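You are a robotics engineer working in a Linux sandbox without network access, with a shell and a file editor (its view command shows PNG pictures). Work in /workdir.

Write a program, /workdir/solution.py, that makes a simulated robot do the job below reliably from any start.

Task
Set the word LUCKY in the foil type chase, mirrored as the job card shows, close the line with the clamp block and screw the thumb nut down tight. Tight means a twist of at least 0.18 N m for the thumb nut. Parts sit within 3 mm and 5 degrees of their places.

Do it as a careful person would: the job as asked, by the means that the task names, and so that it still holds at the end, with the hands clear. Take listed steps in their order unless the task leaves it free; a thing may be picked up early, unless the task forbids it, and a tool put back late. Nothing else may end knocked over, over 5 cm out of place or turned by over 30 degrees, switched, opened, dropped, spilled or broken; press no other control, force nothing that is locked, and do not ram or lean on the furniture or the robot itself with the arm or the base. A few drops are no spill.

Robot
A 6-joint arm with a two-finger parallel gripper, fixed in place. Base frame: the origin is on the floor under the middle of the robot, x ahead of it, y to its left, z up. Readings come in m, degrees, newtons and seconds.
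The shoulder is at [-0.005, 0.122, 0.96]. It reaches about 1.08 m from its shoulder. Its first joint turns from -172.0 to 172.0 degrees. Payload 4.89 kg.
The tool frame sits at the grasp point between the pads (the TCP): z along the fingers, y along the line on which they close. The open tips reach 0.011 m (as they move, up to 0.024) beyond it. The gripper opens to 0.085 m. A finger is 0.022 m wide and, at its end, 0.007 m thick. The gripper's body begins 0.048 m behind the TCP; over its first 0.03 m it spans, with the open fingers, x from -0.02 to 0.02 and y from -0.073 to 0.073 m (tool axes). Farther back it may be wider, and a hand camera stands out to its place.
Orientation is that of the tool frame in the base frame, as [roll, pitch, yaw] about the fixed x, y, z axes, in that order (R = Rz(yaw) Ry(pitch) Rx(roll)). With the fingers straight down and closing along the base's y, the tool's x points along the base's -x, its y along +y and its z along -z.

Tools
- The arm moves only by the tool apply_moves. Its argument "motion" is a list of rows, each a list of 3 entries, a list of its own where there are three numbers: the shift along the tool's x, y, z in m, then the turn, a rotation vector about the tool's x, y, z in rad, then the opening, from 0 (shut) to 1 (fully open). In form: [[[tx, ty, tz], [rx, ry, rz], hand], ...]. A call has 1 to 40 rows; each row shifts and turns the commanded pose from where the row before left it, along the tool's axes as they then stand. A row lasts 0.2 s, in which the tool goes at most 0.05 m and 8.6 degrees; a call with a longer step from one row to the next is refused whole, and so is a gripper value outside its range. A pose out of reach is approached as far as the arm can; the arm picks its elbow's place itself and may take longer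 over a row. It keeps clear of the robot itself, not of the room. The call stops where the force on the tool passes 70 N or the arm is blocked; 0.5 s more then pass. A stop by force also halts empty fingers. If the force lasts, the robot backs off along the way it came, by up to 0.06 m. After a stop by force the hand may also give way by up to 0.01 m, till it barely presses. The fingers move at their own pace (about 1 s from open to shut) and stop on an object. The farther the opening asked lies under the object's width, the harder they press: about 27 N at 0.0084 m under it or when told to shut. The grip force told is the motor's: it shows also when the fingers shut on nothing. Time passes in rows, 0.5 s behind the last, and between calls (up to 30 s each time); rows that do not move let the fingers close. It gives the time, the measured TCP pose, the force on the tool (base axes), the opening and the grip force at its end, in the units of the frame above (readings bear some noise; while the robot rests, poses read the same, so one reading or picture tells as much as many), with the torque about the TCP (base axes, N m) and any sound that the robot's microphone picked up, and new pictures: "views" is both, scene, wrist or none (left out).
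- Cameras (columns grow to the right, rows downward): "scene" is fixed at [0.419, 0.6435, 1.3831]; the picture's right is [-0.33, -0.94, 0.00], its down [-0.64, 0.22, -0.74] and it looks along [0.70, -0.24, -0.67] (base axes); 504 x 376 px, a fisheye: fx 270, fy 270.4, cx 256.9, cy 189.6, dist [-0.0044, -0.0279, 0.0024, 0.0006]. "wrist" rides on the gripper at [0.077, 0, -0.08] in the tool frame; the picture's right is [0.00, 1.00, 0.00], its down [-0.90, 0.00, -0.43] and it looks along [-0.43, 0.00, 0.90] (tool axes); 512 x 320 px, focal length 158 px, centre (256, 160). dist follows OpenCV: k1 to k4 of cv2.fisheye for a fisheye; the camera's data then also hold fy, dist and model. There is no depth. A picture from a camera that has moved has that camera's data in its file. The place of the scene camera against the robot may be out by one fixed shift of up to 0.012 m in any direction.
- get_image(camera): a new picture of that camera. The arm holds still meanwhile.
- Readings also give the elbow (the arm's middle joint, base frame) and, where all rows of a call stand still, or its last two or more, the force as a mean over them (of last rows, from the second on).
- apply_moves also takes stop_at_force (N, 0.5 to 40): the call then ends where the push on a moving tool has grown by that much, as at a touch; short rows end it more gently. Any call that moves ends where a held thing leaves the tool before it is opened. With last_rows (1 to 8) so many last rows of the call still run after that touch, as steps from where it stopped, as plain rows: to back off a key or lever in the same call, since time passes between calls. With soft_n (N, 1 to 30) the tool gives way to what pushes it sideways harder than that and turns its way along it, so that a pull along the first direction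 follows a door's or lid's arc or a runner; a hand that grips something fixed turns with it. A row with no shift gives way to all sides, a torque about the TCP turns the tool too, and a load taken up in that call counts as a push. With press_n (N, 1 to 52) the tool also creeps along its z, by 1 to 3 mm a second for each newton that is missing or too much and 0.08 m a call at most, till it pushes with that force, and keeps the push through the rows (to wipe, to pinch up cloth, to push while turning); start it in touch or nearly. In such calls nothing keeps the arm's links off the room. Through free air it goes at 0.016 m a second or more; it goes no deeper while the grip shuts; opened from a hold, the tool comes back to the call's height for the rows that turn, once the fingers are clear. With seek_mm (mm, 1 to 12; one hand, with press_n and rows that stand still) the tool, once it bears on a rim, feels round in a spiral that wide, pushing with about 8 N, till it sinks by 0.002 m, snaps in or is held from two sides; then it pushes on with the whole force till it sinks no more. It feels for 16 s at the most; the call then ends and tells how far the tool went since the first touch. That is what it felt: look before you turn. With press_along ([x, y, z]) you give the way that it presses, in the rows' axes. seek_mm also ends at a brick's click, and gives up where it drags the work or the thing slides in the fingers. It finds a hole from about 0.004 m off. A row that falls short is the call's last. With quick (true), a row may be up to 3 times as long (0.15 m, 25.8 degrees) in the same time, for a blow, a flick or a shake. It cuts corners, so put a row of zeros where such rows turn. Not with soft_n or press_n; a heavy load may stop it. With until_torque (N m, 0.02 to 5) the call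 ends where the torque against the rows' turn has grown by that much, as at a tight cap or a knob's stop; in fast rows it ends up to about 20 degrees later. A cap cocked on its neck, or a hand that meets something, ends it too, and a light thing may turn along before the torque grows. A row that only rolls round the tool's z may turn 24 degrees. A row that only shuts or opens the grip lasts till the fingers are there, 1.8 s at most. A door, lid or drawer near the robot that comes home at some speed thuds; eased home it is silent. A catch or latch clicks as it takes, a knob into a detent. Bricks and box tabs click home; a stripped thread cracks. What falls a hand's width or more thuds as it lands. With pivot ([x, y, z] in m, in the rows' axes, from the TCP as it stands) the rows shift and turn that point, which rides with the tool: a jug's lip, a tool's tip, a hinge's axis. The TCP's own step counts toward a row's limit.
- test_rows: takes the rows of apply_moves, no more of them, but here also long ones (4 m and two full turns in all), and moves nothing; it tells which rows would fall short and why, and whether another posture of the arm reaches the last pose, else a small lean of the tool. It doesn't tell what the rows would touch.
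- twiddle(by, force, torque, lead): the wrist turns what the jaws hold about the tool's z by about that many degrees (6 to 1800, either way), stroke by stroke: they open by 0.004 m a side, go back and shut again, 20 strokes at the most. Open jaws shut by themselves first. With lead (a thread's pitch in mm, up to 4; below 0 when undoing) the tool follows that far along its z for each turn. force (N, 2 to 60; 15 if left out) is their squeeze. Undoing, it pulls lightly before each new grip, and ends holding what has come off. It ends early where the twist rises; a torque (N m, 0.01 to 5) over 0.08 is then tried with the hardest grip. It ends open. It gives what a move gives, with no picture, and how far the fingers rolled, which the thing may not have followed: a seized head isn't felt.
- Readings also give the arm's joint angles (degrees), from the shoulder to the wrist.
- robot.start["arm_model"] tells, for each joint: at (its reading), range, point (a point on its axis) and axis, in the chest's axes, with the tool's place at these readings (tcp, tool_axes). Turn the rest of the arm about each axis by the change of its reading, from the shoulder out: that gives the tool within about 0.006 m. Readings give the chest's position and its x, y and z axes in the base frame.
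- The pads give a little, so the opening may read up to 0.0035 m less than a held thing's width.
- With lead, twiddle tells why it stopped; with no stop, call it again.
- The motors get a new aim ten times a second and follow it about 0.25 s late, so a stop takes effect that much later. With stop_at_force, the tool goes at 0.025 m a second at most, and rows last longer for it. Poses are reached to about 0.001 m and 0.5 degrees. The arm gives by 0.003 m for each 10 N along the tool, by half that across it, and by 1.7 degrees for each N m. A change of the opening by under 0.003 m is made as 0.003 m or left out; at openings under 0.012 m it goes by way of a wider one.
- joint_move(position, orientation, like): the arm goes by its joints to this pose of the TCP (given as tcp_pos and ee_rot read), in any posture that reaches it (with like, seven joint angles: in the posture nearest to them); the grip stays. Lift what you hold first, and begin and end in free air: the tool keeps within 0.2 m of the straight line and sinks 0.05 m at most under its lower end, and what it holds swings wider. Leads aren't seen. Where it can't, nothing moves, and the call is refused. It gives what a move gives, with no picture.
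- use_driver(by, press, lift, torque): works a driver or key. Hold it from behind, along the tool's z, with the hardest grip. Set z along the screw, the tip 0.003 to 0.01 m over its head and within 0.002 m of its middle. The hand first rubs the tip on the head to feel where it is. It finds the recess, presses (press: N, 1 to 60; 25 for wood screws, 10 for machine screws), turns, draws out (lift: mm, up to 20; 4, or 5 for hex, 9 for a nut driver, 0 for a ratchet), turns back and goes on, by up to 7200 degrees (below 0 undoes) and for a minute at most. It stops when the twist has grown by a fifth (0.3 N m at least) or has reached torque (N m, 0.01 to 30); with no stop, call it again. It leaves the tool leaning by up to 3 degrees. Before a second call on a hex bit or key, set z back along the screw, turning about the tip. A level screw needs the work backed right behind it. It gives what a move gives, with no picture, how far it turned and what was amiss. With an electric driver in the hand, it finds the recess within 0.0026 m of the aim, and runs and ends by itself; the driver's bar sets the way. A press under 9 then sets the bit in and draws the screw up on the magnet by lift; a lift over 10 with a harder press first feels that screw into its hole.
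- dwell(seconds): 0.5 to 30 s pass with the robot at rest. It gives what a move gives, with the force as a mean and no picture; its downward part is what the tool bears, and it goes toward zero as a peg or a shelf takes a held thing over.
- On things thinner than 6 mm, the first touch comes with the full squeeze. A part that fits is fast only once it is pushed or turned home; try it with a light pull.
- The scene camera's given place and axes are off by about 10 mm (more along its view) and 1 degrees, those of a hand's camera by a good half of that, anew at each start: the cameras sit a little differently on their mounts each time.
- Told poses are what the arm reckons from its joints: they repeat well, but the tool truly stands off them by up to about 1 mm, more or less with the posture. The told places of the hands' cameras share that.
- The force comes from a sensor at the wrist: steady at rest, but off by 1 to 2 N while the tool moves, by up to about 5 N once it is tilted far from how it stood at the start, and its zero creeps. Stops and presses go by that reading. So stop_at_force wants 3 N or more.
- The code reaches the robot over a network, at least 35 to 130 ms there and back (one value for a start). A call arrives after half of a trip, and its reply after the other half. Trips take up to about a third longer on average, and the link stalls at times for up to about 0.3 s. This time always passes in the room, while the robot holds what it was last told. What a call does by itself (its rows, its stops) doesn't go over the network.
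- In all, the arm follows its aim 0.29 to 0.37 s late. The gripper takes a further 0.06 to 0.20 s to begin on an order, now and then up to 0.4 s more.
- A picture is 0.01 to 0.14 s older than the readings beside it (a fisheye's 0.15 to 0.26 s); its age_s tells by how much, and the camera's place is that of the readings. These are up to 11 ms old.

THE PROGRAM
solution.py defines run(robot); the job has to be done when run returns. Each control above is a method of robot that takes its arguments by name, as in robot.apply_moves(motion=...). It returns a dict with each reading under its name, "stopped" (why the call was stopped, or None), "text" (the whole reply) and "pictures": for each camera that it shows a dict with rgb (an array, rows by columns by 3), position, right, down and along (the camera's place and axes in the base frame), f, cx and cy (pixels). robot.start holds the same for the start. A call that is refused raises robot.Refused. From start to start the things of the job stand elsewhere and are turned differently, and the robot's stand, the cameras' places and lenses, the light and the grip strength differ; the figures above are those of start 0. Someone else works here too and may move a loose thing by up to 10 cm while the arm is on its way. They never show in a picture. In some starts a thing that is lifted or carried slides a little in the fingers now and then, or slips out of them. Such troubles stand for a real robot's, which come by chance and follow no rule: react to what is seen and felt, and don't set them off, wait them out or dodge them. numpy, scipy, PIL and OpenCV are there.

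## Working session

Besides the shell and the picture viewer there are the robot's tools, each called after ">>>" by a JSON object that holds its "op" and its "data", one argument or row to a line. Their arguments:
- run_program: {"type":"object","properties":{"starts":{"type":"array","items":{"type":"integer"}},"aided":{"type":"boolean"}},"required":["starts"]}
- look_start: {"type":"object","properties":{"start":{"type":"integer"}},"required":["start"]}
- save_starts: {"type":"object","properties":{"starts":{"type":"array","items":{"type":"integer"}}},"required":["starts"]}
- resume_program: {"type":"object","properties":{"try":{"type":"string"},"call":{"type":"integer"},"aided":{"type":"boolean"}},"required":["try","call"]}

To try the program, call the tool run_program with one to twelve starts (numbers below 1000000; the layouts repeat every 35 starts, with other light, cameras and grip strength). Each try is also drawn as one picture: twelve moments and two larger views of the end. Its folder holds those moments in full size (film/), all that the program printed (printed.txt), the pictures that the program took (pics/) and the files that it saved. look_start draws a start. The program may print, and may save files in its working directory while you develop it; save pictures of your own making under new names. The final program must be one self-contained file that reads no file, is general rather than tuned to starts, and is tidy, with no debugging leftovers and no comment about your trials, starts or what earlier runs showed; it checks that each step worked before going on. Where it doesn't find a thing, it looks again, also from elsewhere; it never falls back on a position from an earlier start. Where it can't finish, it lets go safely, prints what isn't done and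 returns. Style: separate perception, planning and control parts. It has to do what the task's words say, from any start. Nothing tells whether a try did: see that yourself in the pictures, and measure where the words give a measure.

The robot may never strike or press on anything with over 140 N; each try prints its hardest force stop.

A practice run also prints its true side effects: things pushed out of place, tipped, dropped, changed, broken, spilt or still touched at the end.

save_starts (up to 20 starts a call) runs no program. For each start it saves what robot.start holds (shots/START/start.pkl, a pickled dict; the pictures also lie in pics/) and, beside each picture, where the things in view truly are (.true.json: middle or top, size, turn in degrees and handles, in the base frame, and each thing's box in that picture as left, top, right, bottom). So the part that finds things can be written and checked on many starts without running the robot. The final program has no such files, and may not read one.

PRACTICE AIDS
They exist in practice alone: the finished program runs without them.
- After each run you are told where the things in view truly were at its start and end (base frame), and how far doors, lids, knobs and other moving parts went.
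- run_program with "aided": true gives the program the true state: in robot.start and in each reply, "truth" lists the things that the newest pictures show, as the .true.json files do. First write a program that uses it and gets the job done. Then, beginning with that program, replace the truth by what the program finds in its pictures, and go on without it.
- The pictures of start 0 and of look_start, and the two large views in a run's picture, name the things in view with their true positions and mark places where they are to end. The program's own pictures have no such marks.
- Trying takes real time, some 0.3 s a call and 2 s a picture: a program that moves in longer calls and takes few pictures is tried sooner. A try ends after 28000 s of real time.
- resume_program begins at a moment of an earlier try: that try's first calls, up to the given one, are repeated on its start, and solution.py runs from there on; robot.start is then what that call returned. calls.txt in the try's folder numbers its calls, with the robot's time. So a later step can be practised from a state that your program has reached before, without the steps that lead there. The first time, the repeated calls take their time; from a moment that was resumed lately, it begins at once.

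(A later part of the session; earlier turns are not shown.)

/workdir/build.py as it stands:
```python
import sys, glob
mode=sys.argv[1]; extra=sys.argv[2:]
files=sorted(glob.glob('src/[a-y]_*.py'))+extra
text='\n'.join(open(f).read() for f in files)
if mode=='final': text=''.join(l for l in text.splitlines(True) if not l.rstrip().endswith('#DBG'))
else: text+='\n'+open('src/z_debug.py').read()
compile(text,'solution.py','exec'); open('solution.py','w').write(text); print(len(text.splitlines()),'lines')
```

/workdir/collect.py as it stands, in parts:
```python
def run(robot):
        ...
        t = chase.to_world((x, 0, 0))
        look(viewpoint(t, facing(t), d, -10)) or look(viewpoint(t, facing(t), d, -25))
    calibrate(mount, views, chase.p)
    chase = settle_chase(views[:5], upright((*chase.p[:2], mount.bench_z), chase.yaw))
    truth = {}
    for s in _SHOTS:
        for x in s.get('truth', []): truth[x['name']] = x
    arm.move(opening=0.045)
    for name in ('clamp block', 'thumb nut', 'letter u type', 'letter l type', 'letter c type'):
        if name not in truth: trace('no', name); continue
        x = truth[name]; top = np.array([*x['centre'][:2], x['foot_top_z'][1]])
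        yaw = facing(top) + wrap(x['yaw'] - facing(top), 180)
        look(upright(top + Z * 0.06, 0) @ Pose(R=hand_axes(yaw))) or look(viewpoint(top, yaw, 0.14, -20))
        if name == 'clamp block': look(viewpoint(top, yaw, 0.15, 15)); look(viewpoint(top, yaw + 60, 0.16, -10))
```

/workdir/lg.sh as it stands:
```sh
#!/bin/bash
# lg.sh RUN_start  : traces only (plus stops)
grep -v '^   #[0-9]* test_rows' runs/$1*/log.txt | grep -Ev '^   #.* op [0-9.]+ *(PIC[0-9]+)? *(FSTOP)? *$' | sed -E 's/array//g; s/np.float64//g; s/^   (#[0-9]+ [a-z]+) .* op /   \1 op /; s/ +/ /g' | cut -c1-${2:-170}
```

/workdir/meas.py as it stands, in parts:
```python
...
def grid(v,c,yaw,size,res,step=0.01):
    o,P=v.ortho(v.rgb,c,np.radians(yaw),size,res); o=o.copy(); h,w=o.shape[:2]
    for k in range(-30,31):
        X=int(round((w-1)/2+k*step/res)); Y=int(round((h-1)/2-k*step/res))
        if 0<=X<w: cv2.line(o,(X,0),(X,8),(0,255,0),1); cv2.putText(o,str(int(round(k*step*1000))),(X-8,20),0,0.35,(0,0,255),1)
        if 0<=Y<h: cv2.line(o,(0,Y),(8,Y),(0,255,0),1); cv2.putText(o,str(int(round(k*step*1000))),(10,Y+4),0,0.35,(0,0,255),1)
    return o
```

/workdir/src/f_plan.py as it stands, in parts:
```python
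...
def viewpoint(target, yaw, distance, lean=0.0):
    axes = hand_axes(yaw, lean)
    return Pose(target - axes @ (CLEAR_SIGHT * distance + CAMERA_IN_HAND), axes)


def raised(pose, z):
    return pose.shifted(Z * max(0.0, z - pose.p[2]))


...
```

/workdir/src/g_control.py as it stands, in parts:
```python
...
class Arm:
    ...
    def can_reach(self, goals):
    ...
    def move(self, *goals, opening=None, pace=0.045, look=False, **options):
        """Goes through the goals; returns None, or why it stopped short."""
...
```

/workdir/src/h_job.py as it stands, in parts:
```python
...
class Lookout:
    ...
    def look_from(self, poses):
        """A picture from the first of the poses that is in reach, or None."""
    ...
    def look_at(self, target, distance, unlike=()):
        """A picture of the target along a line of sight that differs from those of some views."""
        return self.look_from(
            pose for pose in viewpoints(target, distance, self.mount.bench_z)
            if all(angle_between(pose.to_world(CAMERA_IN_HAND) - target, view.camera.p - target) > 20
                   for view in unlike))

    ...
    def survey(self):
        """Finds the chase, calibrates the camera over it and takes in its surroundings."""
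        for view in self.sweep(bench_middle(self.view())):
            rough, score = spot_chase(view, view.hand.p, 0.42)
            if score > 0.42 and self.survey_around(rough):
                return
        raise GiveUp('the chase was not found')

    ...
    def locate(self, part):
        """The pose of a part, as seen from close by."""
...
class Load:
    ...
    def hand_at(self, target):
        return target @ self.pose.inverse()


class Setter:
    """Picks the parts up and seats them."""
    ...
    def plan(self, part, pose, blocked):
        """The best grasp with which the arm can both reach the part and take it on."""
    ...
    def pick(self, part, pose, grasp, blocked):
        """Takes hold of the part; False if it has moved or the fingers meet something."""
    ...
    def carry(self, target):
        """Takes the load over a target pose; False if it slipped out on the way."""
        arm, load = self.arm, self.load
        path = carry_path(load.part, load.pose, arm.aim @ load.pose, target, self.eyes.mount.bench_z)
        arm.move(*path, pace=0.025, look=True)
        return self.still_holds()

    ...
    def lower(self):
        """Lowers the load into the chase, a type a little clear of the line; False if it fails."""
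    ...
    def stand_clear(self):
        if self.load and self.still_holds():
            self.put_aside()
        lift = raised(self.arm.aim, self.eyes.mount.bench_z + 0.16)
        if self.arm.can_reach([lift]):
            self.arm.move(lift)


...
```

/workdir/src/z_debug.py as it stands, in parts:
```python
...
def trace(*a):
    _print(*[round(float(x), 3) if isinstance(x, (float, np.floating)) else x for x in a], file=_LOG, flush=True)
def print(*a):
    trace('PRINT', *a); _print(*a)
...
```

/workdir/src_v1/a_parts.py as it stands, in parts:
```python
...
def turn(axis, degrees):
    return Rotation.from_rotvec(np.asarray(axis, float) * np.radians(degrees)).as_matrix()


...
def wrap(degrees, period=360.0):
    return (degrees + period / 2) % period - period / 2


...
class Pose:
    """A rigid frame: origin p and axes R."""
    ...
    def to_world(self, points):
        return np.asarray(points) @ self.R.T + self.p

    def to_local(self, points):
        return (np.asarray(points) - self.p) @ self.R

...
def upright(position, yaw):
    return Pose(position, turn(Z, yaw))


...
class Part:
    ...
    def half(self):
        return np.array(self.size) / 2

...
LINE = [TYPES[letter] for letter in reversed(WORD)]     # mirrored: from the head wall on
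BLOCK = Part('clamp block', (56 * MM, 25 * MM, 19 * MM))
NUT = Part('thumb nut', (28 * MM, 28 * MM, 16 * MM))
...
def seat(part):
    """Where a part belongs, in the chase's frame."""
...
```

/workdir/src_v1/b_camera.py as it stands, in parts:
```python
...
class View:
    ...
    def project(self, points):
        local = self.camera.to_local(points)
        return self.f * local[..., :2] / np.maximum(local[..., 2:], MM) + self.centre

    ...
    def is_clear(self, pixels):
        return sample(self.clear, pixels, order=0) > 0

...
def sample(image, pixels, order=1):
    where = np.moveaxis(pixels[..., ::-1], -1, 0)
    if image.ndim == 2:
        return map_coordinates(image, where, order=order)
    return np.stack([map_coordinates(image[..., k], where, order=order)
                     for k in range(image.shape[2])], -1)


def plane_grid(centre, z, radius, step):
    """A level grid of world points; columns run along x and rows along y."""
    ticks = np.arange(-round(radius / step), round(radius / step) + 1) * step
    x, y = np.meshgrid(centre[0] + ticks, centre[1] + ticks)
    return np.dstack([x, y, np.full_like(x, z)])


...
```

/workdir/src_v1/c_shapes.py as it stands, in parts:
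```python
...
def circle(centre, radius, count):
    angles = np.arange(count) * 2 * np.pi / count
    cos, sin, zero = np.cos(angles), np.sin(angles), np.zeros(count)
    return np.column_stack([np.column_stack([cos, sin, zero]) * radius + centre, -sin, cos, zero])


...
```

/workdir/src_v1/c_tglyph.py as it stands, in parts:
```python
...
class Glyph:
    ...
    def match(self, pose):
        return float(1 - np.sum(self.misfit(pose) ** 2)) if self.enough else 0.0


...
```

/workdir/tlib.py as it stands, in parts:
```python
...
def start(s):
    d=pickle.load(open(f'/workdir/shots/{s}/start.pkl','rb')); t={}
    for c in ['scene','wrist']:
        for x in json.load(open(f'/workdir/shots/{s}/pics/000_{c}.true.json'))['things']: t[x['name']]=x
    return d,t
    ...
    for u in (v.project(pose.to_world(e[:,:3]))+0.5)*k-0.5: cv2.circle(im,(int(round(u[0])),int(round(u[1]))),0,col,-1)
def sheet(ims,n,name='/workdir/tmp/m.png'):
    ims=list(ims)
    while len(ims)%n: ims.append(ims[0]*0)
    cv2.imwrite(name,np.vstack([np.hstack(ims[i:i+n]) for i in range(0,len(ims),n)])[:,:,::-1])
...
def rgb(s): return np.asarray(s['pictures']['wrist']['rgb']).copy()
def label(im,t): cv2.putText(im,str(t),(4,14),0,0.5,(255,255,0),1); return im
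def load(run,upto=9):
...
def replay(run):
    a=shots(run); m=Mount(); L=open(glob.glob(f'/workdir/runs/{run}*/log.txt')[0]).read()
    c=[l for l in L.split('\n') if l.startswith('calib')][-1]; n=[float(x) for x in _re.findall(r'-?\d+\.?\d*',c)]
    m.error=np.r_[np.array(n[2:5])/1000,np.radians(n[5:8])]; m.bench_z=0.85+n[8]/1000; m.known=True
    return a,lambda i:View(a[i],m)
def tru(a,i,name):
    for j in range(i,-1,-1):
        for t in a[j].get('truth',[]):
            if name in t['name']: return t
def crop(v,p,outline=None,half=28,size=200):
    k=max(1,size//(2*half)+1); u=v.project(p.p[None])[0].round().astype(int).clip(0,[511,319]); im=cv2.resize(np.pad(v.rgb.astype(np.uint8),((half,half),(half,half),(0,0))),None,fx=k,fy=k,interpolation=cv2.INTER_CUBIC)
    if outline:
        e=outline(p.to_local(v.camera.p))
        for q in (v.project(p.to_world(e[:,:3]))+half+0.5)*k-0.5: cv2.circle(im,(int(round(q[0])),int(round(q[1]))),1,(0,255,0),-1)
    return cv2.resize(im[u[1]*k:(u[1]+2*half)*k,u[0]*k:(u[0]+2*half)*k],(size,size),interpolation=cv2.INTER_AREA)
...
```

```bash
cd /workdir; ./lg.sh 016_start25 200 | sed -n '36,80p'
```

```text
 #47 apply op 0.0 PIC20 stopped in row 15: the held thing left the tool; the commanded pose is now the measured on
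SLIPPED letter K [639.3 430.5 948. ]
sightings letter K [(([582.63, 453.26, 861.09]), -15, 1.05), (([638.92, 539.53, 887.09]), -3, 0.81), (([429.5 , 540.61, 861.09]), 39, 0.31)]
close letter K [582.29 453.13 873.09] -14.168 1.027
close letter K [582.71 453.24 861.09] -14.744 0.998
tri letter K [582.65 453.15 861.09] -14.6 ground 0.481 tilt 2.731 [1. 1.01]
plan letter K True [ 2. 0. 24.6] 0.0 0.0 0.037
track letter K [-0.19 -0.13 0. ] 0.114 0.983
pick -0.084
track letter K [0.07 0.13 0. ] -0.412 1.009
inhand letter K [-0.17 -0.55 0. ] 0.0 [-0.17 -0.55 0.01] [ 0. 0. -0.] [0.96 0.96]
follow [-0.07 0.07 0. ] -0.091 0.663
lower letter K 0 0 err [ 0.07 -0. -0. ] 0.226 T [-0.08 -0.04 0.01]
push 4.921 [ 1.2 0.2 -1.2]
follow [0.44 0.03 0. ] 0.068 0.668
seated letter K [0.13 0.35 0. ] -0.085 0.986
sightings letter C [(([385.15, 464.39, 873.09]), -1, 1.08), (([499.57, 394.92, 861.09]), -84, 0.43), (([379.63, 528.43, 873.09]), -6, 0.41)]
close letter C [384.72 464.7 873.09] -0.775 1.066
close letter C [384.36 463.93 873.09] 0.021 1.037
tri letter C [384.82 464.67 871.71] -0.3 ground 10.622 tilt 2.413 [1.04 1.05]
plan letter C True [ 3. 0. 24.6] 0.0 0.0 0.037
track letter C [-0.1 0.07 0. ] 0.889 1.056
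pick -0.407
track letter C [ 0.12 -0.08 0. ] -0.277 1.045
 #79 apply op 0.0 PIC33 stopped in row 7: the held thing left the tool; the commanded pose is now the measured one
SLIPPED letter C [480.3 451. 948.2]
sightings letter C [(([497.45, 393.75, 861.09]), -89, 0.43), (([615.27, 566.16, 861.09]), -99, 0.32), (([499.77, 300.89, 887.09]), 49, 0.25)]
close letter C [495.58 397. 861.09] -89.854 0.435
close letter C [501.87 401.68 861.09] -76.164 0.523
sightings letter C [(([489.69, 529.6 , 861.09]), -38, 0.32), (([462.74, 456.35, 861.09]), -13, 0.32), (([609.66, 559.98, 873.09]), -90, 0.3)]
sightings letter C [(([671.56, 552.79, 861.09]), 9, 0.47), (([678.97, 555.11, 887.09]), -178, 0.37), (([625.8 , 555.6 , 873.09]), -30, 0.34)]
close letter C [690.66 547.48 861.09] -98.712 0.6
close letter C [689.83 542.32 873.09] -89.861 0.721
close letter C [657.92 554.23 887.09] -8.758 0.886
tri letter C [669.48 545.23 879.03] -8.8 ground 17.943 tilt 5.631 [-1.08 -1.06]
close letter C [684.51 544.37 873.09] -76.824 0.663
sightings letter C [(([506.76, 393.84, 861.09]), -72, 0.56), (([317.18, 328.94, 861.09]), -64, 0.28), (([158.4 , 444.86, 887.09]), -141, 0.23)]
sightings letter C [(([498.46, 402.1 , 861.09]), -71, 0.65), (([504.42, 143.4 , 861.09]), 49, 0.32), (([332.34, 314.05, 861.09]), -64, 0.24)]
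sightings letter C [(([689.94, 549. , 861.09]), -98, 0.65), (([667.59, 566.9 , 861.09]), 38, 0.39), (([609. , 541.07, 887.09]), -90, 0.28)]
sightings letter C [(([498.79, 394.84, 861.09]), -92, 0.41), (([472.79, 263.77, 873.09]), 47, 0.26), (([380.34, 405.28, 861.09]), -89, 0.23)]
sightings letter C [(([646.02, 566.32, 861.09]), -100, 0.5), (([653.52, 594.91, 887.09]), 148, 0.5), (([498.78, 397.26, 861.09]), -84, 0.45)]
close letter C [691.14 547.39 861.09] -100.651 0.613
close letter C [689.94 542.34 873.09] -89.518 0.7
close letter C [658. 554.63 887.09] -7.929 0.886
tri letter C [670.05 546.83 875.98] -6.2 ground 14.891 tilt 12.085 [-1.37 -1.22]
```

```bash
cd /workdir && ./lg.sh 016_start33 200 | sed -n '1,50p'
```

```text
spot [0.64, 0.56, 0.68, 0.32]
calib 253 0.299 [ 0.03 -3.69 2.74] [ 0.4 -0.29 0.44] -0.508 [0.13 0.14 0.35 0.55 0.56 1.34 0.1 ]
spot [0.67, 0.5, 0.24, 0.14]
spot [0.7, 0.34, 0.6, 0.2]
spot [0.57, 0.45, 0.23, 0.29]
spot [0.66, 0.49, 0.49, 0.45]
spot [0.65, 0.55, 0.2, 0.2]
settle [(([717.87, -43.7 , 849.49]), 134.96, 0.66), (([722.14, -47.98, 849.49]), -45.08, 1.02)]
calib 717 0.308 [ 0.1 -3.61 2.36] [ 0.39 -0.27 0.29] -0.349 [0.07 0.06 0.08 0.22 0.2 0.1 0.07]
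settle [(([717.84, -43.69, 849.65]), 135.12, 0.67), (([722.16, -47.98, 849.65]), -44.93, 1.03)]
sightings letter Y [(([572.48, 102.32, 873.15]), -66, 1.05), (([474.15, 174.17, 887.15]), -66, 0.64), (([630.7 , 118.27, 861.15]), -20, 0.42)]
close letter Y [572.77 102.27 873.15] -66.52 1.074
close letter Y [571.82 101.98 873.15] -66.436 1.071
tri letter Y [572.76 102.19 871.69] -66.4 ground 10.536 tilt 1.691 [1.07 1.06]
plan letter Y True [ 1.5 0. 24.6] 0.0 0.0 0.037
track letter Y [0.02 0.18 0. ] -0.696 1.023
pick -0.29
track letter Y [ 0.23 -0.45 0. ] 0.617 1.015
inhand letter Y [ 0.8 -1.42 0. ] 0.0 [ 0.49 -1.03 0.88] [ 0. 4.2 -0. ] [0.9 1.01]
follow [-0.11 -0.03 0. ] -0.115 0.668
 #28 apply op 0.0 stopped in row 3: the held thing left the tool; the commanded pose is now the measured one
SLIPPED letter Y [676.8 -3.9 935. ]
sightings letter Y [(([823.37, 6.42, 887.15]), 130, 0.6), (([585.27, 239.27, 861.15]), 91, 0.55), (([843.37, -9.8 , 873.15]), 102, 0.45)]
close letter Y [788.35 65.85 887.15] -38.508 0.968
close letter Y [784.03 73.36 887.15] -45.798 0.934
tri letter Y [783.65 73.77 867.34] -42.2 ground 6.189 tilt 19.329 [0.81 0.83]
plan letter Y True [ 1.5 0. 24.6] 0.0 0.0 0.037
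track letter Y [0.94 0.03 0. ] 7.456 0.861
pick 19.764
track letter Y [0.38 0.77 0. ] 2.291 0.872
sightings letter Y [(([783.71, 74.5 , 887.15]), -47, 0.96), (([845.57, 6.69, 861.15]), 130, 0.53), (([807.26, 50.19, 873.15]), -31, 0.47)]
close letter Y [783.64 74.69 887.15] -47.049 0.939
close letter Y [772.87 73.93 887.15] -52.442 0.925
tri letter Y [783.57 74.52 868.11] -49.5 ground 6.963 tilt 16.525 [0.83 0.83]
plan letter Y True [ 1.5 0. 24.6] 0.0 0.0 0.03
track letter Y [2.09 0.07 0. ] 13.986 0.856
pick 17.986
track letter Y [0.48 0.47 0. ] 3.273 0.881
sightings letter Y [(([783.71, 74.92, 887.15]), -47, 0.94), (([845.67, 7.04, 861.15]), 130, 0.53), (([807.2 , 50.59, 873.15]), -32, 0.48)]
close letter Y [783.77 74.58 887.15] -47.143 0.941
close letter Y [773. 74.17 887.15] -52.207 0.919
tri letter Y [783.84 74.6 867.45] -49.5 ground 6.302 tilt 19.497 [0.81 0.83]
plan letter Y False [ 0. 0. 24.6] 90.0 0.0 0.034
track letter Y [ 0.43 -0.19 0. ] 3.246 0.661
pick 13.846
track letter Y [-0.27 -0.37 0. ] -0.386 0.472
sightings letter Y [(([783.89, 74.47, 887.15]), -47, 0.95), (([845.85, 6.75, 861.15]), 131, 0.53), (([807.62, 50.37, 873.15]), -31, 0.46)]
close letter Y [784. 74.6 887.15] -47.142 0.939
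close letter Y [772.96 73.91 887.15] -52.229 0.928
tri letter Y [783.99 74.54 867.29] -49.4 ground 6.14 tilt 18.008 [0.82 0.82]
```

```bash
cd /workdir && python - <<'E'
from tlib import *
ims=[]
for run,name,ids in (('016_start25','letter c',(33,34,35,38)),('016_start33','letter y',(13,14,15,17))):
    a,V=replay(run)
    for i in ids:
        ims.append(label(rgb(a[i]),f'{run} {i}'))
    print(tru(a,ids[-1],name))
sheet(ims,4)
im=cv2.imread('tmp/m.png'); cv2.imwrite('tmp/m.png',np.vstack([im[:320,:1024],im[:320,1024:],im[320:,:1024],im[320:,1024:]]))
E
```

```text
{'name': 'letter c type', 'centre': [0.449, 0.458, 0.869], 'size': [0.019, 0.025, 0.023], 'yaw': 153.0, 'tilt': 90, 'foot_top_z': [0.86, 0.879]}
{'name': 'letter y type', 'centre': [0.676, -0.003, 0.879], 'size': [0.022, 0.025, 0.023], 'yaw': -45.0, 'tilt': 90, 'foot_top_z': [0.866, 0.891]}
```

View /workdir/tmp/m.png

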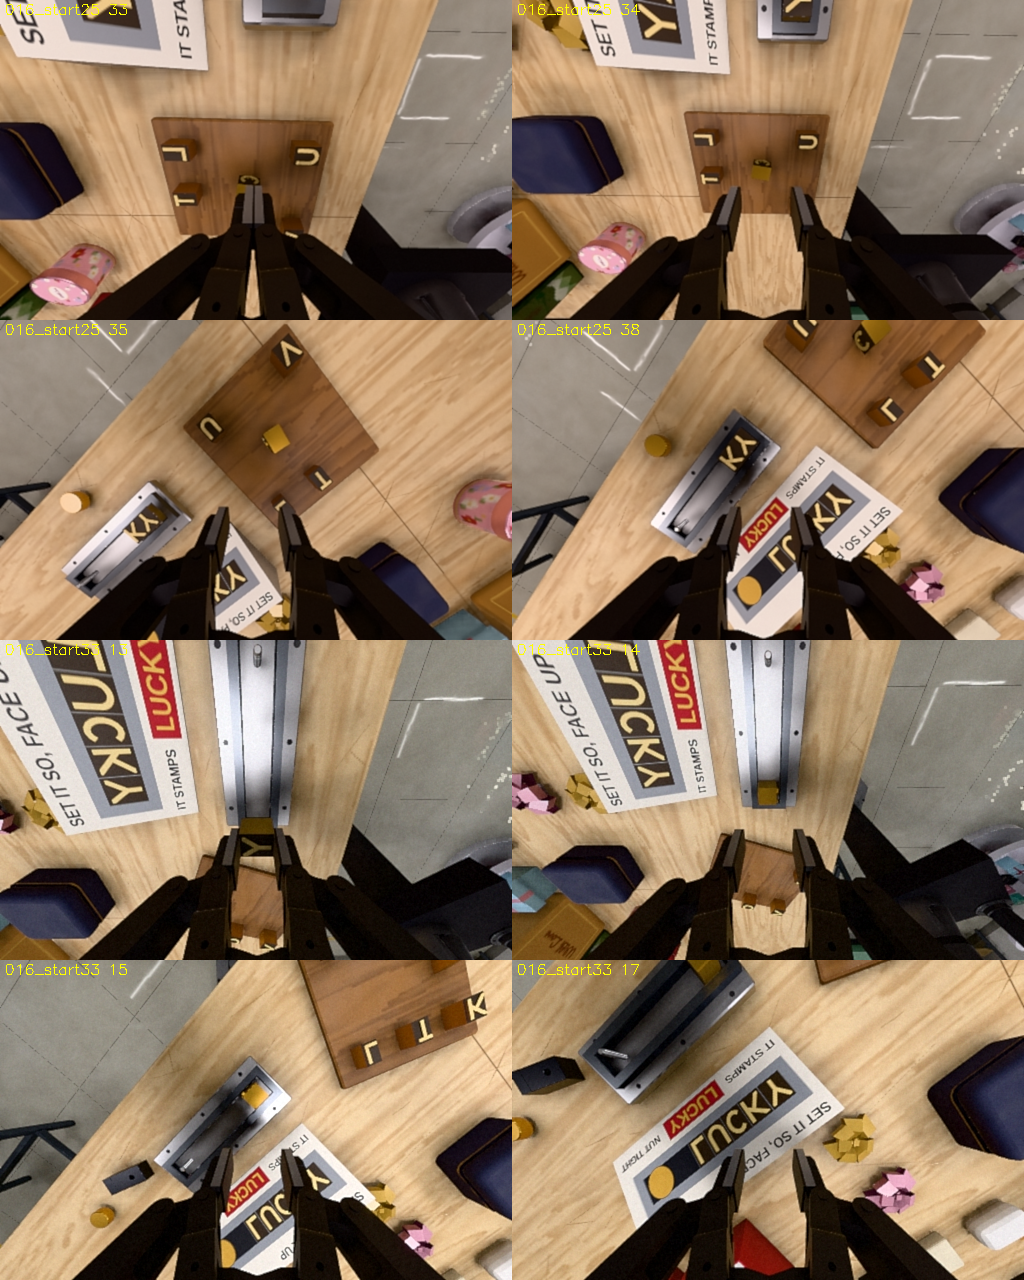

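```bash
cd /workdir && cat > tmp/x_drop.py <<'E'
def _truth(arm, part):
    key = part.name.lower()
    return next((t for t in arm.reading.get('truth', []) if t['name'].startswith(key)), None)
def run(robot):
    s = Setter(robot); eyes, arm = s.eyes, s.arm
    eyes.survey()
    rng = np.random.default_rng(int(abs(robot.start['tcp_pos'][0] * 1e4 + eyes.mount.error[0] * 1e7)))
    for part in [NUT, BLOCK, *LINE]:
        try:
            pose = eyes.locate(part); grasp = s.plan(part, pose, [])
        except GiveUp as e:
            trace('giveup', e); continue
        if not s.pick(part, pose, grasp, []): continue
        goal = eyes.chase @ seat(part)
        share = rng.uniform(0.1, 0.5) if part in (NUT, BLOCK) else min(1, rng.uniform(0.1, 1.25))
        place = pose.p + (goal.p - pose.p) * share
        if s.carry(upright(place, pose.yaw + wrap(goal.yaw - pose.yaw) * share)):
            held = arm.aim @ s.load.pose
            lean = rng.uniform(35, 60) if part in (NUT, BLOCK) else rng.uniform(15, 60)
            roll = rng.uniform(35, 45) * rng.choice([-1, 1]) if part is BLOCK else rng.uniform(-15, 15)
            if part is BLOCK: lean = 0
            tilted = Pose(held.p + 0.01 * Z, turn(arm.aim.R[:, 0], roll) @ turn(arm.aim.R[:, 1], lean) @ held.R)
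            if arm.can_reach([s.load.hand_at(tilted)]): arm.move(s.load.hand_at(tilted))
            arm.move(opening=0.05); s.load = None
        arm.move(raised(arm.aim, 1.0))
        v = eyes.look_at(np.append(place[:2], eyes.mount.bench_z), 0.22)
        t = _truth(arm, part); trace('DROP', part.name, len(_SHOTS) - 1, place, t)
        if not t: continue
        c = np.array(t['centre'])
        if c[2] < 0.8: continue
        views = []
        for k in range(2): views += filter(None, [eyes.look_at(c, 0.16, views)])
        for k in range(4):
            ok = eyes.look_from([viewpoint(c, t['yaw'] + 90 * k, 0.2, -25)])
        trace('END', part.name, len(_SHOTS) - 1)
    s.stand_clear()
E
python build.py dev tmp/x_drop.py
```

```text
1481 lines
```

>>> {"op": "run_program", "data": {
  "starts": [2,8,33,12],
  "aided": true
}}

```text
start 2: the program ran to its end; ended at 365 s after 207 calls; force stops 0; side effects: none; picture: runs/017_start2/film.png
truly, at the start (base frame, m): letter y type middle [0.738, 0.215, 0.872], turned -136.0 degrees; letter k type middle [0.863, 0.246, 0.872], turned -136.0 degrees; letter c type middle [0.819, 0.292, 0.872], turned -136.0 degrees; letter u type middle [0.694, 0.261, 0.872], turned -136.0 degrees; letter l type middle [0.782, 0.168, 0.872], turned -136.0 degrees; clamp block middle [0.414, -0.15, 0.859], turned -88.0 degrees; thumb nut middle [0.562, 0.144, 0.858], turned 173.0 degrees
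truly, at the end (base frame, m): letter y type middle [0.72, 0.153, 0.862], turned -37.0 degrees; letter k type middle [0.704, 0.068, 0.865], turned -140.0 degrees; letter c type middle [0.564, 0.181, 0.862], turned -136.0 degrees; letter u type middle [0.616, 0.087, 0.878], turned -55.0 degrees; letter l type middle [0.781, 0.112, 0.858], turned 147.0 degrees; clamp block middle [0.414, -0.15, 0.859], turned -88.0 degrees; thumb nut middle [0.566, 0.123, 0.858], turned 132.0 degrees; letter t type middle [0.823, 0.207, 0.872], turned -136.0 degrees; type board middle [0.779, 0.253, 0.855], turned -136.0 degrees; star bow middle [0.841, -0.021, 0.862], turned 45.0 degrees; job card middle [0.705, -0.02, 0.875], turned -136.0 degrees; type chase middle [0.622, 0.092, 0.87], turned -135.0 degrees; jewel case lid middle [0.99, 0.042, 0.889], turned to -0.0 degrees (shut 0.0, open 98.0); letter v type middle [0.775, 0.338, 0.872], turned -136.0 degrees; jewel case middle [0.99, 0.042, 0.864], turned -135.0 degrees; star bow middle [0.905, -0.085, 0.862], turned 45.0 degrees
truly, parts that move: jewel case lid turns from 0 (shut) to 98 (open) degrees: -0 at the start, -0 to -0 on the way, -0 at the end; ribbon winder reel table turns from 0 (shut) to 360 (open) degrees: 0 at the start, 0 to 0 on the way, 0 at the end

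start 8: the program ran to its end; ended at 343 s after 196 calls; force stops 0; side effects: none; picture: runs/017_start8/film.png
truly, at the start (base frame, m): letter y type middle [0.657, -0.462, 0.872], turned 178.0 degrees; letter k type middle [0.767, -0.53, 0.872], turned 178.0 degrees; letter c type middle [0.769, -0.466, 0.872], turned 178.0 degrees; letter u type middle [0.659, -0.398, 0.872], turned 178.0 degrees; letter l type middle [0.655, -0.526, 0.872], turned 178.0 degrees; clamp block middle [0.247, -0.626, 0.859], turned -95.0 degrees; thumb nut middle [0.279, -0.452, 0.858], turned 15.0 degrees; type chase middle [0.455, -0.475, 0.87], turned 180.0 degrees; job card middle [0.47, -0.595, 0.875], turned -177.0 degrees; letter t type middle [0.711, -0.528, 0.872], turned 178.0 degrees; type board middle [0.713, -0.464, 0.855], turned 178.0 degrees; star bow middle [0.53, -0.71, 0.862], turned 0.0 degrees; letter v type middle [0.771, -0.402, 0.872], turned 178.0 degrees
truly, at the end (base frame, m): letter y type middle [0.614, -0.488, 0.861], turned -6.0 degrees; letter k type middle [0.767, -0.525, 0.87], turned -27.0 degrees; letter c type middle [0.696, -0.449, 0.872], turned 180.0 degrees; letter u type middle [0.615, -0.417, 0.863], turned 26.0 degrees; letter l type middle [0.469, -0.492, 0.884], turned 91.0 degrees; clamp block middle [0.316, -0.537, 0.859], turned -143.0 degrees; thumb nut middle [0.308, -0.516, 0.864], turned -146.0 degrees; type chase middle [0.455, -0.475, 0.87], turned 180.0 degrees; job card middle [0.47, -0.595, 0.875], turned -177.0 degrees; letter t type middle [0.703, -0.528, 0.872], turned -167.0 degrees; star bow middle [0.53, -0.71, 0.862], turned 0.0 degrees; type board middle [0.713, -0.464, 0.855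], turned 178.0 degrees; letter v type middle [0.771, -0.402, 0.872], turned 178.0 degrees; star bow middle [0.53, -0.8, 0.862], turned 0.0 degrees; jewel case lid middle [0.68, -0.77, 0.889], turned to -0.0 degrees (shut 0.0, open 98.0); gift box middle [0.3, -0.77, 0.878], turned 180.0 degrees
truly, parts that move: jewel case lid turns from 0 (shut) to 98 (open) degrees: -0 at the start, -0 to -0 on the way, -0 at the end; ring case lid turns from 0 (shut) to 98 (open) degrees: -0 at the start, -0 to -0 on the way, -0 at the end

start 33: the program ran to its end; ended at 326 s after 182 calls; force stops 0; side effects: none; picture: runs/017_start33/film.png
truly, at the start (base frame, m): letter y type middle [0.572, 0.101, 0.872], turned -67.0 degrees; letter k type middle [0.586, 0.229, 0.872], turned -67.0 degrees; letter c type middle [0.528, 0.203, 0.872], turned -67.0 degrees; letter u type middle [0.513, 0.075, 0.872], turned -67.0 degrees; letter l type middle [0.631, 0.126, 0.872], turned -67.0 degrees; clamp block middle [0.79, -0.183, 0.859], turned 113.0 degrees; thumb nut middle [0.855, -0.233, 0.858], turned 132.0 degrees; type chase middle [0.721, -0.05, 0.87], turned -45.0 degrees; type board middle [0.55, 0.152, 0.855], turned -67.0 degrees; letter t type middle [0.609, 0.177, 0.872], turned -67.0 degrees; job card middle [0.844, 0.004, 0.875], turned -47.0 degrees; letter v type middle [0.469, 0.178, 0.872], turned -67.0 degrees
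truly, at the end (base frame, m): letter y type middle [0.624, 0.064, 0.861], turned 111.0 degrees; letter k type middle [0.68, -0.115, 0.862], turned 12.0 degrees; letter c type middle [0.608, 0.096, 0.872], turned -57.0 degrees; letter u type middle [0.722, -0.05, 0.878], turned -44.0 degrees; letter l type middle [0.631, 0.126, 0.872], turned -67.0 degrees; clamp block middle [0.79, -0.183, 0.859], turned 113.0 degrees; thumb nut middle [0.824, -0.184, 0.858], turned -167.0 degrees; letter t type middle [0.609, 0.177, 0.872], turned -67.0 degrees; type board middle [0.55, 0.152, 0.855], turned -67.0 degrees; letter v type middle [0.469, 0.178, 0.872], turned -67.0 degrees; type chase middle [0.721, -0.05, 0.87], turned -45.0 degrees; star bow middle [0.834, 0.17, 0.862], turned 135.0 degrees; jewel case lid middle [0.771, 0.318, 0.889], turned to -0.0 degrees (shut 0.0, open 98.0); jewel case middle [0.771, 0.318, 0.864], turned -45.0 degrees; job card middle [0.844, 0.004, 0.875], turned -47.0 degrees; star bow middle [0.898, 0.233, 0.862], turned 135.0 degrees
truly, parts that move: jewel case lid turns from 0 (shut) to 98 (open) degrees: -0 at the start, -0 to -0 on the way, -0 at the end

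start 12: the program ran to its end; ended at 334 s after 186 calls; force stops 0; side effects: type l on the floor; picture: runs/017_start12/film.png
truly, at the start (base frame, m): letter y type middle [0.786, 0.154, 0.872], turned -145.0 degrees; letter k type middle [0.914, 0.167, 0.872], turned -145.0 degrees; letter c type middle [0.877, 0.219, 0.872], turned -145.0 degrees; letter u type middle [0.749, 0.207, 0.872], turned -145.0 degrees; letter l type middle [0.823, 0.102, 0.872], turned -145.0 degrees; clamp block middle [0.558, 0.069, 0.859], turned 29.0 degrees; thumb nut middle [0.525, -0.161, 0.858], turned 180.0 degrees; type chase middle [0.622, 0.021, 0.87], turned -135.0 degrees; job card middle [0.698, -0.075, 0.875], turned -132.0 degrees; star bow middle [0.841, -0.092, 0.862], turned 45.0 degrees; type board middle [0.832, 0.187, 0.855], turned -145.0 degrees; letter t type middle [0.869, 0.135, 0.872], turned -145.0 degrees; gift box middle [0.721, -0.297, 0.878], turned -135.0 degrees
truly, at the end (base frame, m): 
truly, parts that move: jewel case lid turns from 0 (shut) to 98 (open) degrees: -0 at the start, -0 to -0 on the way, -0 at the end; ribbon winder reel table turns from 0 (shut) to 360 (open) degrees: 0 at the start, 0 to 0 on the way, 0 at the end; ring case lid turns from 0 (shut) to 98 (open) degrees: -0 at the start, -0 to -0 on the way, -0 at the end
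```

```bash
cd /workdir; for s in 2 8 33 12; do echo == $s; grep -E "^(DROP|END|giveup|SLIP)" runs/017_start$s/log.txt | sed -E "s/'name'.*'centre'//; s/'size': \[[^]]*\], //" | cut -c1-170; done
cat >> tlib.py <<'E'
def drops(run):
    a,V=replay(run); L=open(glob.glob(f'/workdir/runs/{run}*/log.txt')[0]).read().split('\n'); out=[]; cur=None
    parts={p.name:p for p in [*LINE,BLOCK,NUT]}
    for l in L:
        m=_re.match(r'DROP (.*?) (\d+) \[.*?\] (.*)',l)
        if m: cur=(parts[m[1]],int(m[2]),eval(m[3]))
        m=_re.match(r'END (.*?) (\d+)',l)
        if m: out.append((cur[0],cur[2],[V(i) for i in range(cur[1],int(m[2])+1)]))
    return out
E
python - <<'E'
from tlib import *
for n,runs in (('m',(2,8)),('m2',(33,12))):
    ims=[]
    for s in runs:
        for part,t,views in drops(f'017_start{s}'):
            row=[label(crop(v,Pose(t['centre']),None,30,130),f"{s} {part.name[-5:]} {t['tilt']}" if k==0 else '') for k,v in enumerate(views)]
            ims+=(row+[row[0]*0]*7)[:7]
    sheet(ims,7,f'tmp/{n}.png')
E
```

```text
== 2
DROP thumb nut 16 [0.57 0.12 0.87] {: [0.566, 0.123, 0.858], 'yaw': 132.0, 'tilt': 0, 'foot_top_z': [0.85, 0.866]}
END thumb nut 22
DROP letter Y 33 [0.69 0.16 0.88] {: [0.72, 0.153, 0.862], 'yaw': -37.0, 'tilt': 0, 'foot_top_z': [0.85, 0.873]}
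END letter Y 39
DROP letter K 45 [0.66 0.13 0.88] {: [0.704, 0.068, 0.865], 'yaw': -140.0, 'tilt': 105, 'foot_top_z': [0.849, 0.88]}
END letter K 51
DROP letter C 57 [0.65 0.11 0.88] {: [0.564, 0.181, 0.862], 'yaw': -136.0, 'tilt': 0, 'foot_top_z': [0.85, 0.873]}
END letter C 63
DROP letter U 69 [0.63 0.1  0.88] {: [0.616, 0.087, 0.878], 'yaw': -55.0, 'tilt': 180, 'foot_top_z': [0.866, 0.889]}
END letter U 75
DROP letter L 81 [0.7  0.13 0.87] {: [0.781, 0.112, 0.858], 'yaw': 147.0, 'tilt': 90, 'foot_top_z': [0.85, 0.867]}
END letter L 87
== 8
DROP thumb nut 15 [ 0.31 -0.46  0.87] {: [0.308, -0.52, 0.864], 'yaw': -118.0, 'tilt': 90, 'foot_top_z': [0.845, 0.883]}
END thumb nut 21
DROP clamp block 27 [ 0.31 -0.57  0.87] {: [0.316, -0.537, 0.859], 'yaw': -143.0, 'tilt': 0, 'foot_top_z': [0.85, 0.869]}
END clamp block 33
DROP letter Y 39 [ 0.55 -0.47  0.88] {: [0.614, -0.488, 0.861], 'yaw': -6.0, 'tilt': 90, 'foot_top_z': [0.85, 0.872]}
END letter Y 45
DROP letter K 51 [ 0.73 -0.52  0.87] {: [0.767, -0.525, 0.87], 'yaw': -27.0, 'tilt': 90, 'foot_top_z': [0.86, 0.881]}
END letter K 55
DROP letter U 64 [ 0.56 -0.43  0.87] {: [0.615, -0.417, 0.863], 'yaw': 26.0, 'tilt': 90, 'foot_top_z': [0.85, 0.875]}
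END letter U 70
DROP letter L 76 [ 0.45 -0.47  0.88] {: [0.469, -0.492, 0.884], 'yaw': 91.0, 'tilt': 90, 'foot_top_z': [0.876, 0.893]}
END letter L 82
== 33
DROP thumb nut 14 [ 0.82 -0.18  0.87] {: [0.824, -0.184, 0.858], 'yaw': -167.0, 'tilt': 0, 'foot_top_z': [0.85, 0.866]}
END thumb nut 19
DROP letter Y 30 [0.65 0.02 0.88] {: [0.624, 0.064, 0.861], 'yaw': 111.0, 'tilt': 90, 'foot_top_z': [0.85, 0.872]}
END letter Y 36
DROP letter K 42 [ 0.69 -0.01  0.88] {: [0.68, -0.115, 0.862], 'yaw': 12.0, 'tilt': 0, 'foot_top_z': [0.85, 0.873]}
END letter K 48
DROP letter C 54 [0.6  0.1  0.87] {: [0.609, 0.096, 0.872], 'yaw': -58.0, 'tilt': 0, 'foot_top_z': [0.86, 0.883]}
END letter C 60
DROP letter U 66 [ 0.71 -0.04  0.88] {: [0.722, -0.05, 0.878], 'yaw': -44.0, 'tilt': 0, 'foot_top_z': [0.866, 0.889]}
END letter U 72
== 12
DROP thumb nut 14 [ 0.53 -0.15  0.86] {: [0.542, -0.177, 0.864], 'yaw': -148.0, 'tilt': 90, 'foot_top_z': [0.848, 0.88]}
END thumb nut 20
DROP clamp block 26 [0.57 0.04 0.87] {: [0.571, 0.033, 0.873], 'yaw': -26.0, 'tilt': 33, 'foot_top_z': [0.848, 0.897]}
END clamp block 32
DROP letter Y 38 [0.68 0.08 0.88] {: [0.695, 0.072, 0.888], 'yaw': -46.0, 'tilt': 180, 'foot_top_z': [0.876, 0.899]}
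END letter Y 44
DROP letter K 50 [0.71 0.08 0.88] {: [0.743, 0.108, 0.86], 'yaw': 20.0, 'tilt': 90, 'foot_top_z': [0.85, 0.871]}
END letter K 56
DROP letter C 62 [0.71 0.09 0.88] None
DROP letter U 68 [0.69 0.12 0.87] None
DROP letter L 74 [0.63 0.02 0.88] None
```

View /workdir/tmp/m.png

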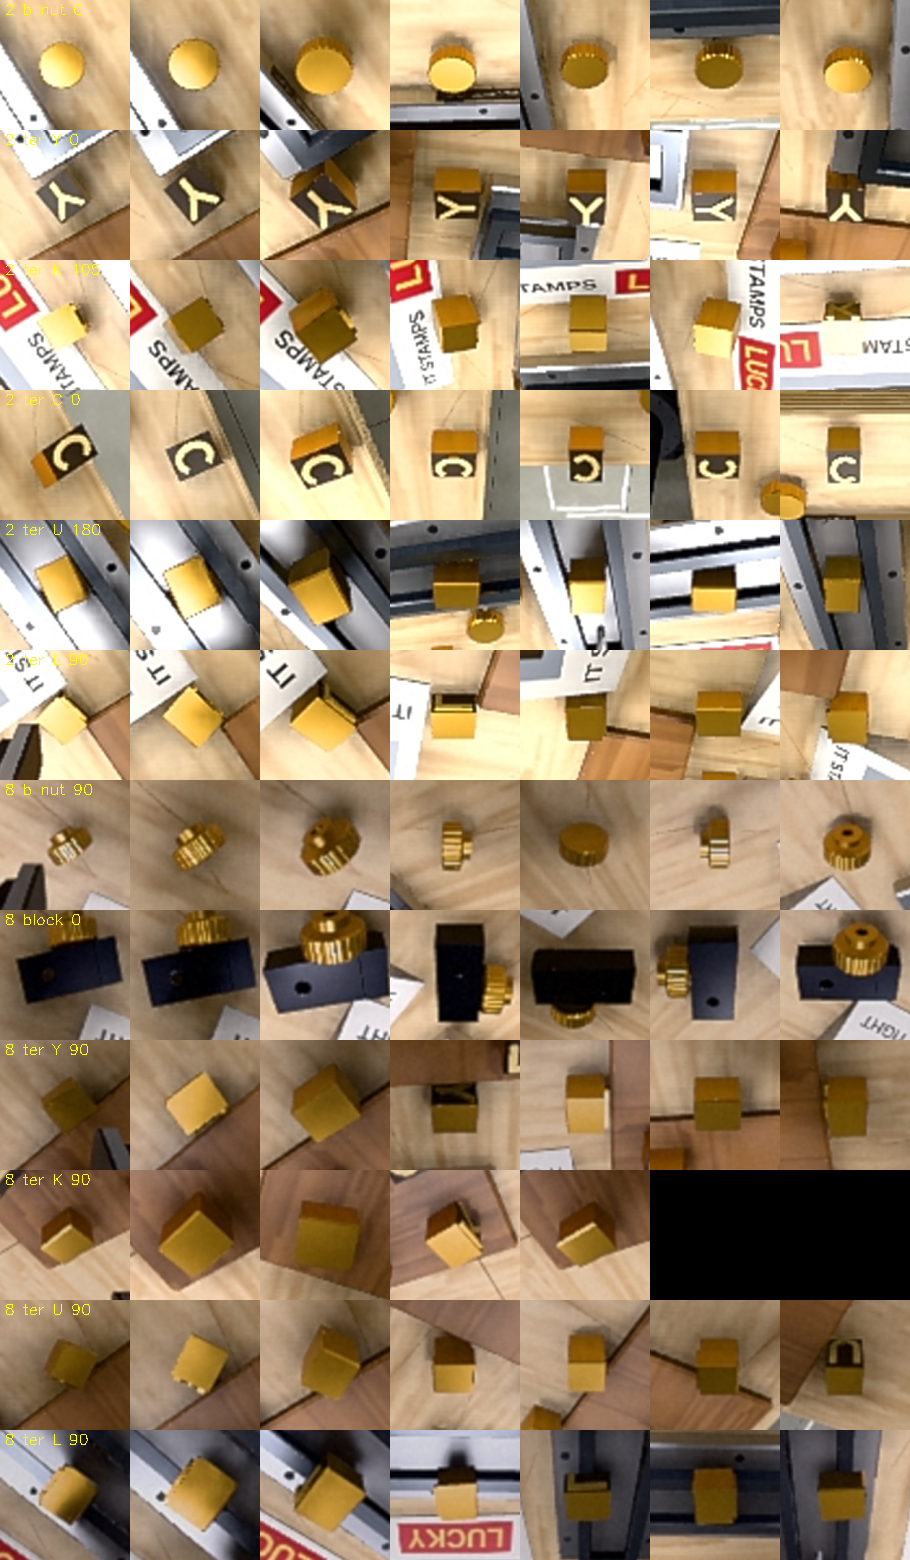

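View /workdir/tmp/m2.png

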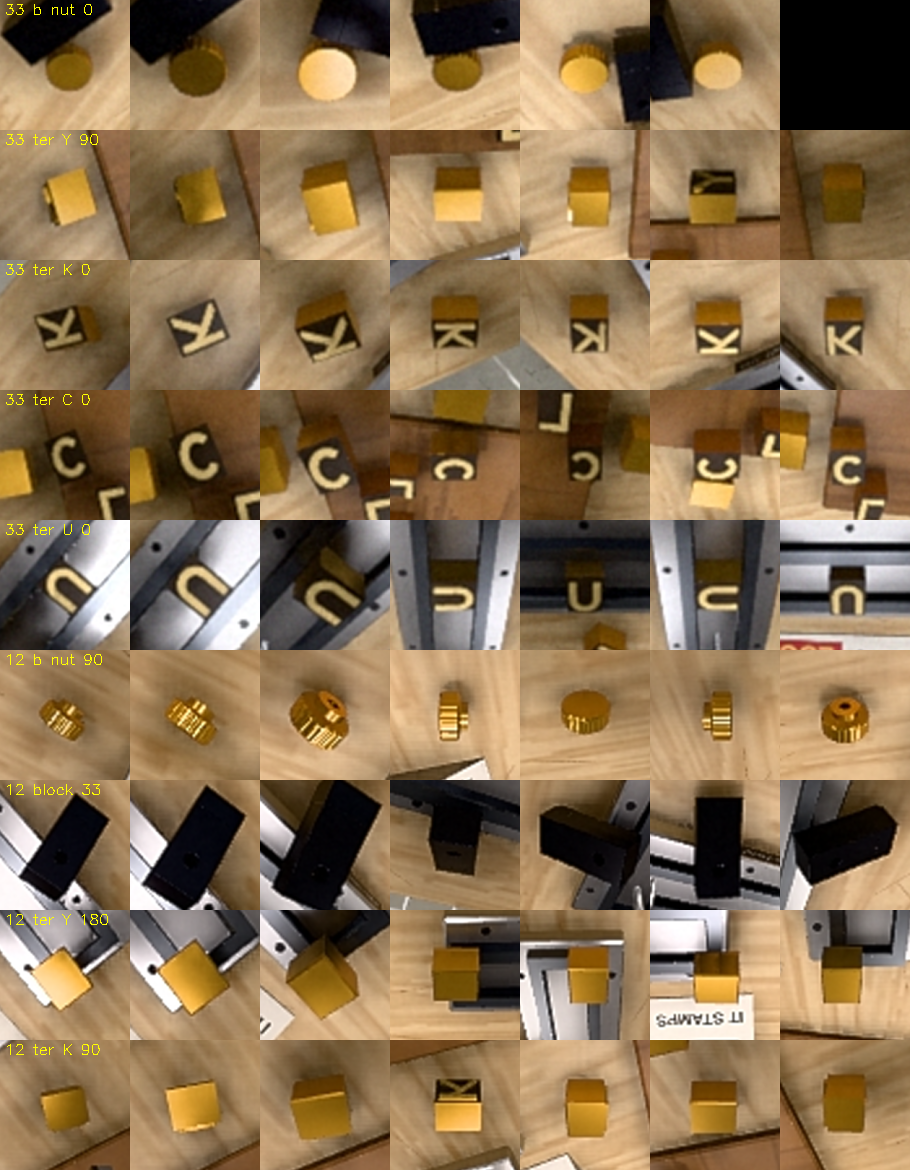

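```bash
cd /workdir && python - <<'E'
from tlib import *
import matplotlib; matplotlib.use('Agg'); import matplotlib.pyplot as plt
fig,ax=plt.subplots(1,2,figsize=(14,6))
for s in (2,8,33,12):
    a,_=replay(f'017_start{s}'); board=tru(a,len(a)-1,'type board')
    for part,t,views in drops(f'017_start{s}'):
        c=np.array(t['centre'])
        for v in views:
            if part is not BLOCK and (t['tilt']>45 or part is NUT):
                q=sample(v.tints,v.project(plane_grid(c,(t['foot_top_z'][1] if part is not NUT else c[2]+0.008),0.004,0.004).reshape(-1,3)))
                ax[0].plot(q[:,1],q[:,2],'y.',ms=3); ax[1].plot(q[:,1],q[:,0],'y.',ms=3)
            if part.letter and t['tilt']==0:
                P=upright(c,t['yaw']); e=P.to_local(v.camera.p)
                for k in (0,1):
                    if abs(e[k])>0.07:
                        p=np.zeros(3); p[k]=np.sign(e[k])*part.half[k]; p[2]=0.004
                        q=sample(v.tints,v.project(P.to_world(p[None]))); ax[0].plot(q[:,1],q[:,2],'r+'); ax[1].plot(q[:,1],q[:,0],'r+')
            px=v.project(np.array(board['centre'])+np.array([[0,0,.005],[.015,0,.005],[0,.015,.005]])); px=px[v.is_clear(px)]
            q=sample(v.tints,px); ax[0].plot(q[:,1],q[:,2],'k.',ms=3); ax[1].plot(q[:,1],q[:,0],'k.',ms=3)
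            px=v.project(circle(c*(1,1,0)+0.85*Z,0.035,8)[:,:3]); px=px[v.is_clear(px)]
            q=sample(v.tints,px); ax[0].plot(q[:,1],q[:,2],'b.',ms=1); ax[1].plot(q[:,1],q[:,0],'b.',ms=1)
ax[0].set_xlabel('warm'); ax[0].set_ylabel('red'); ax[1].set_ylabel('light'); ax[0].grid(); ax[1].grid()
plt.tight_layout(); plt.savefig('tmp/m.png',dpi=80)
E
```

```text
Traceback (most recent call last):
  File "<stdin>", line 2, in <module>
ModuleNotFoundError: No module named 'matplotlib'
```

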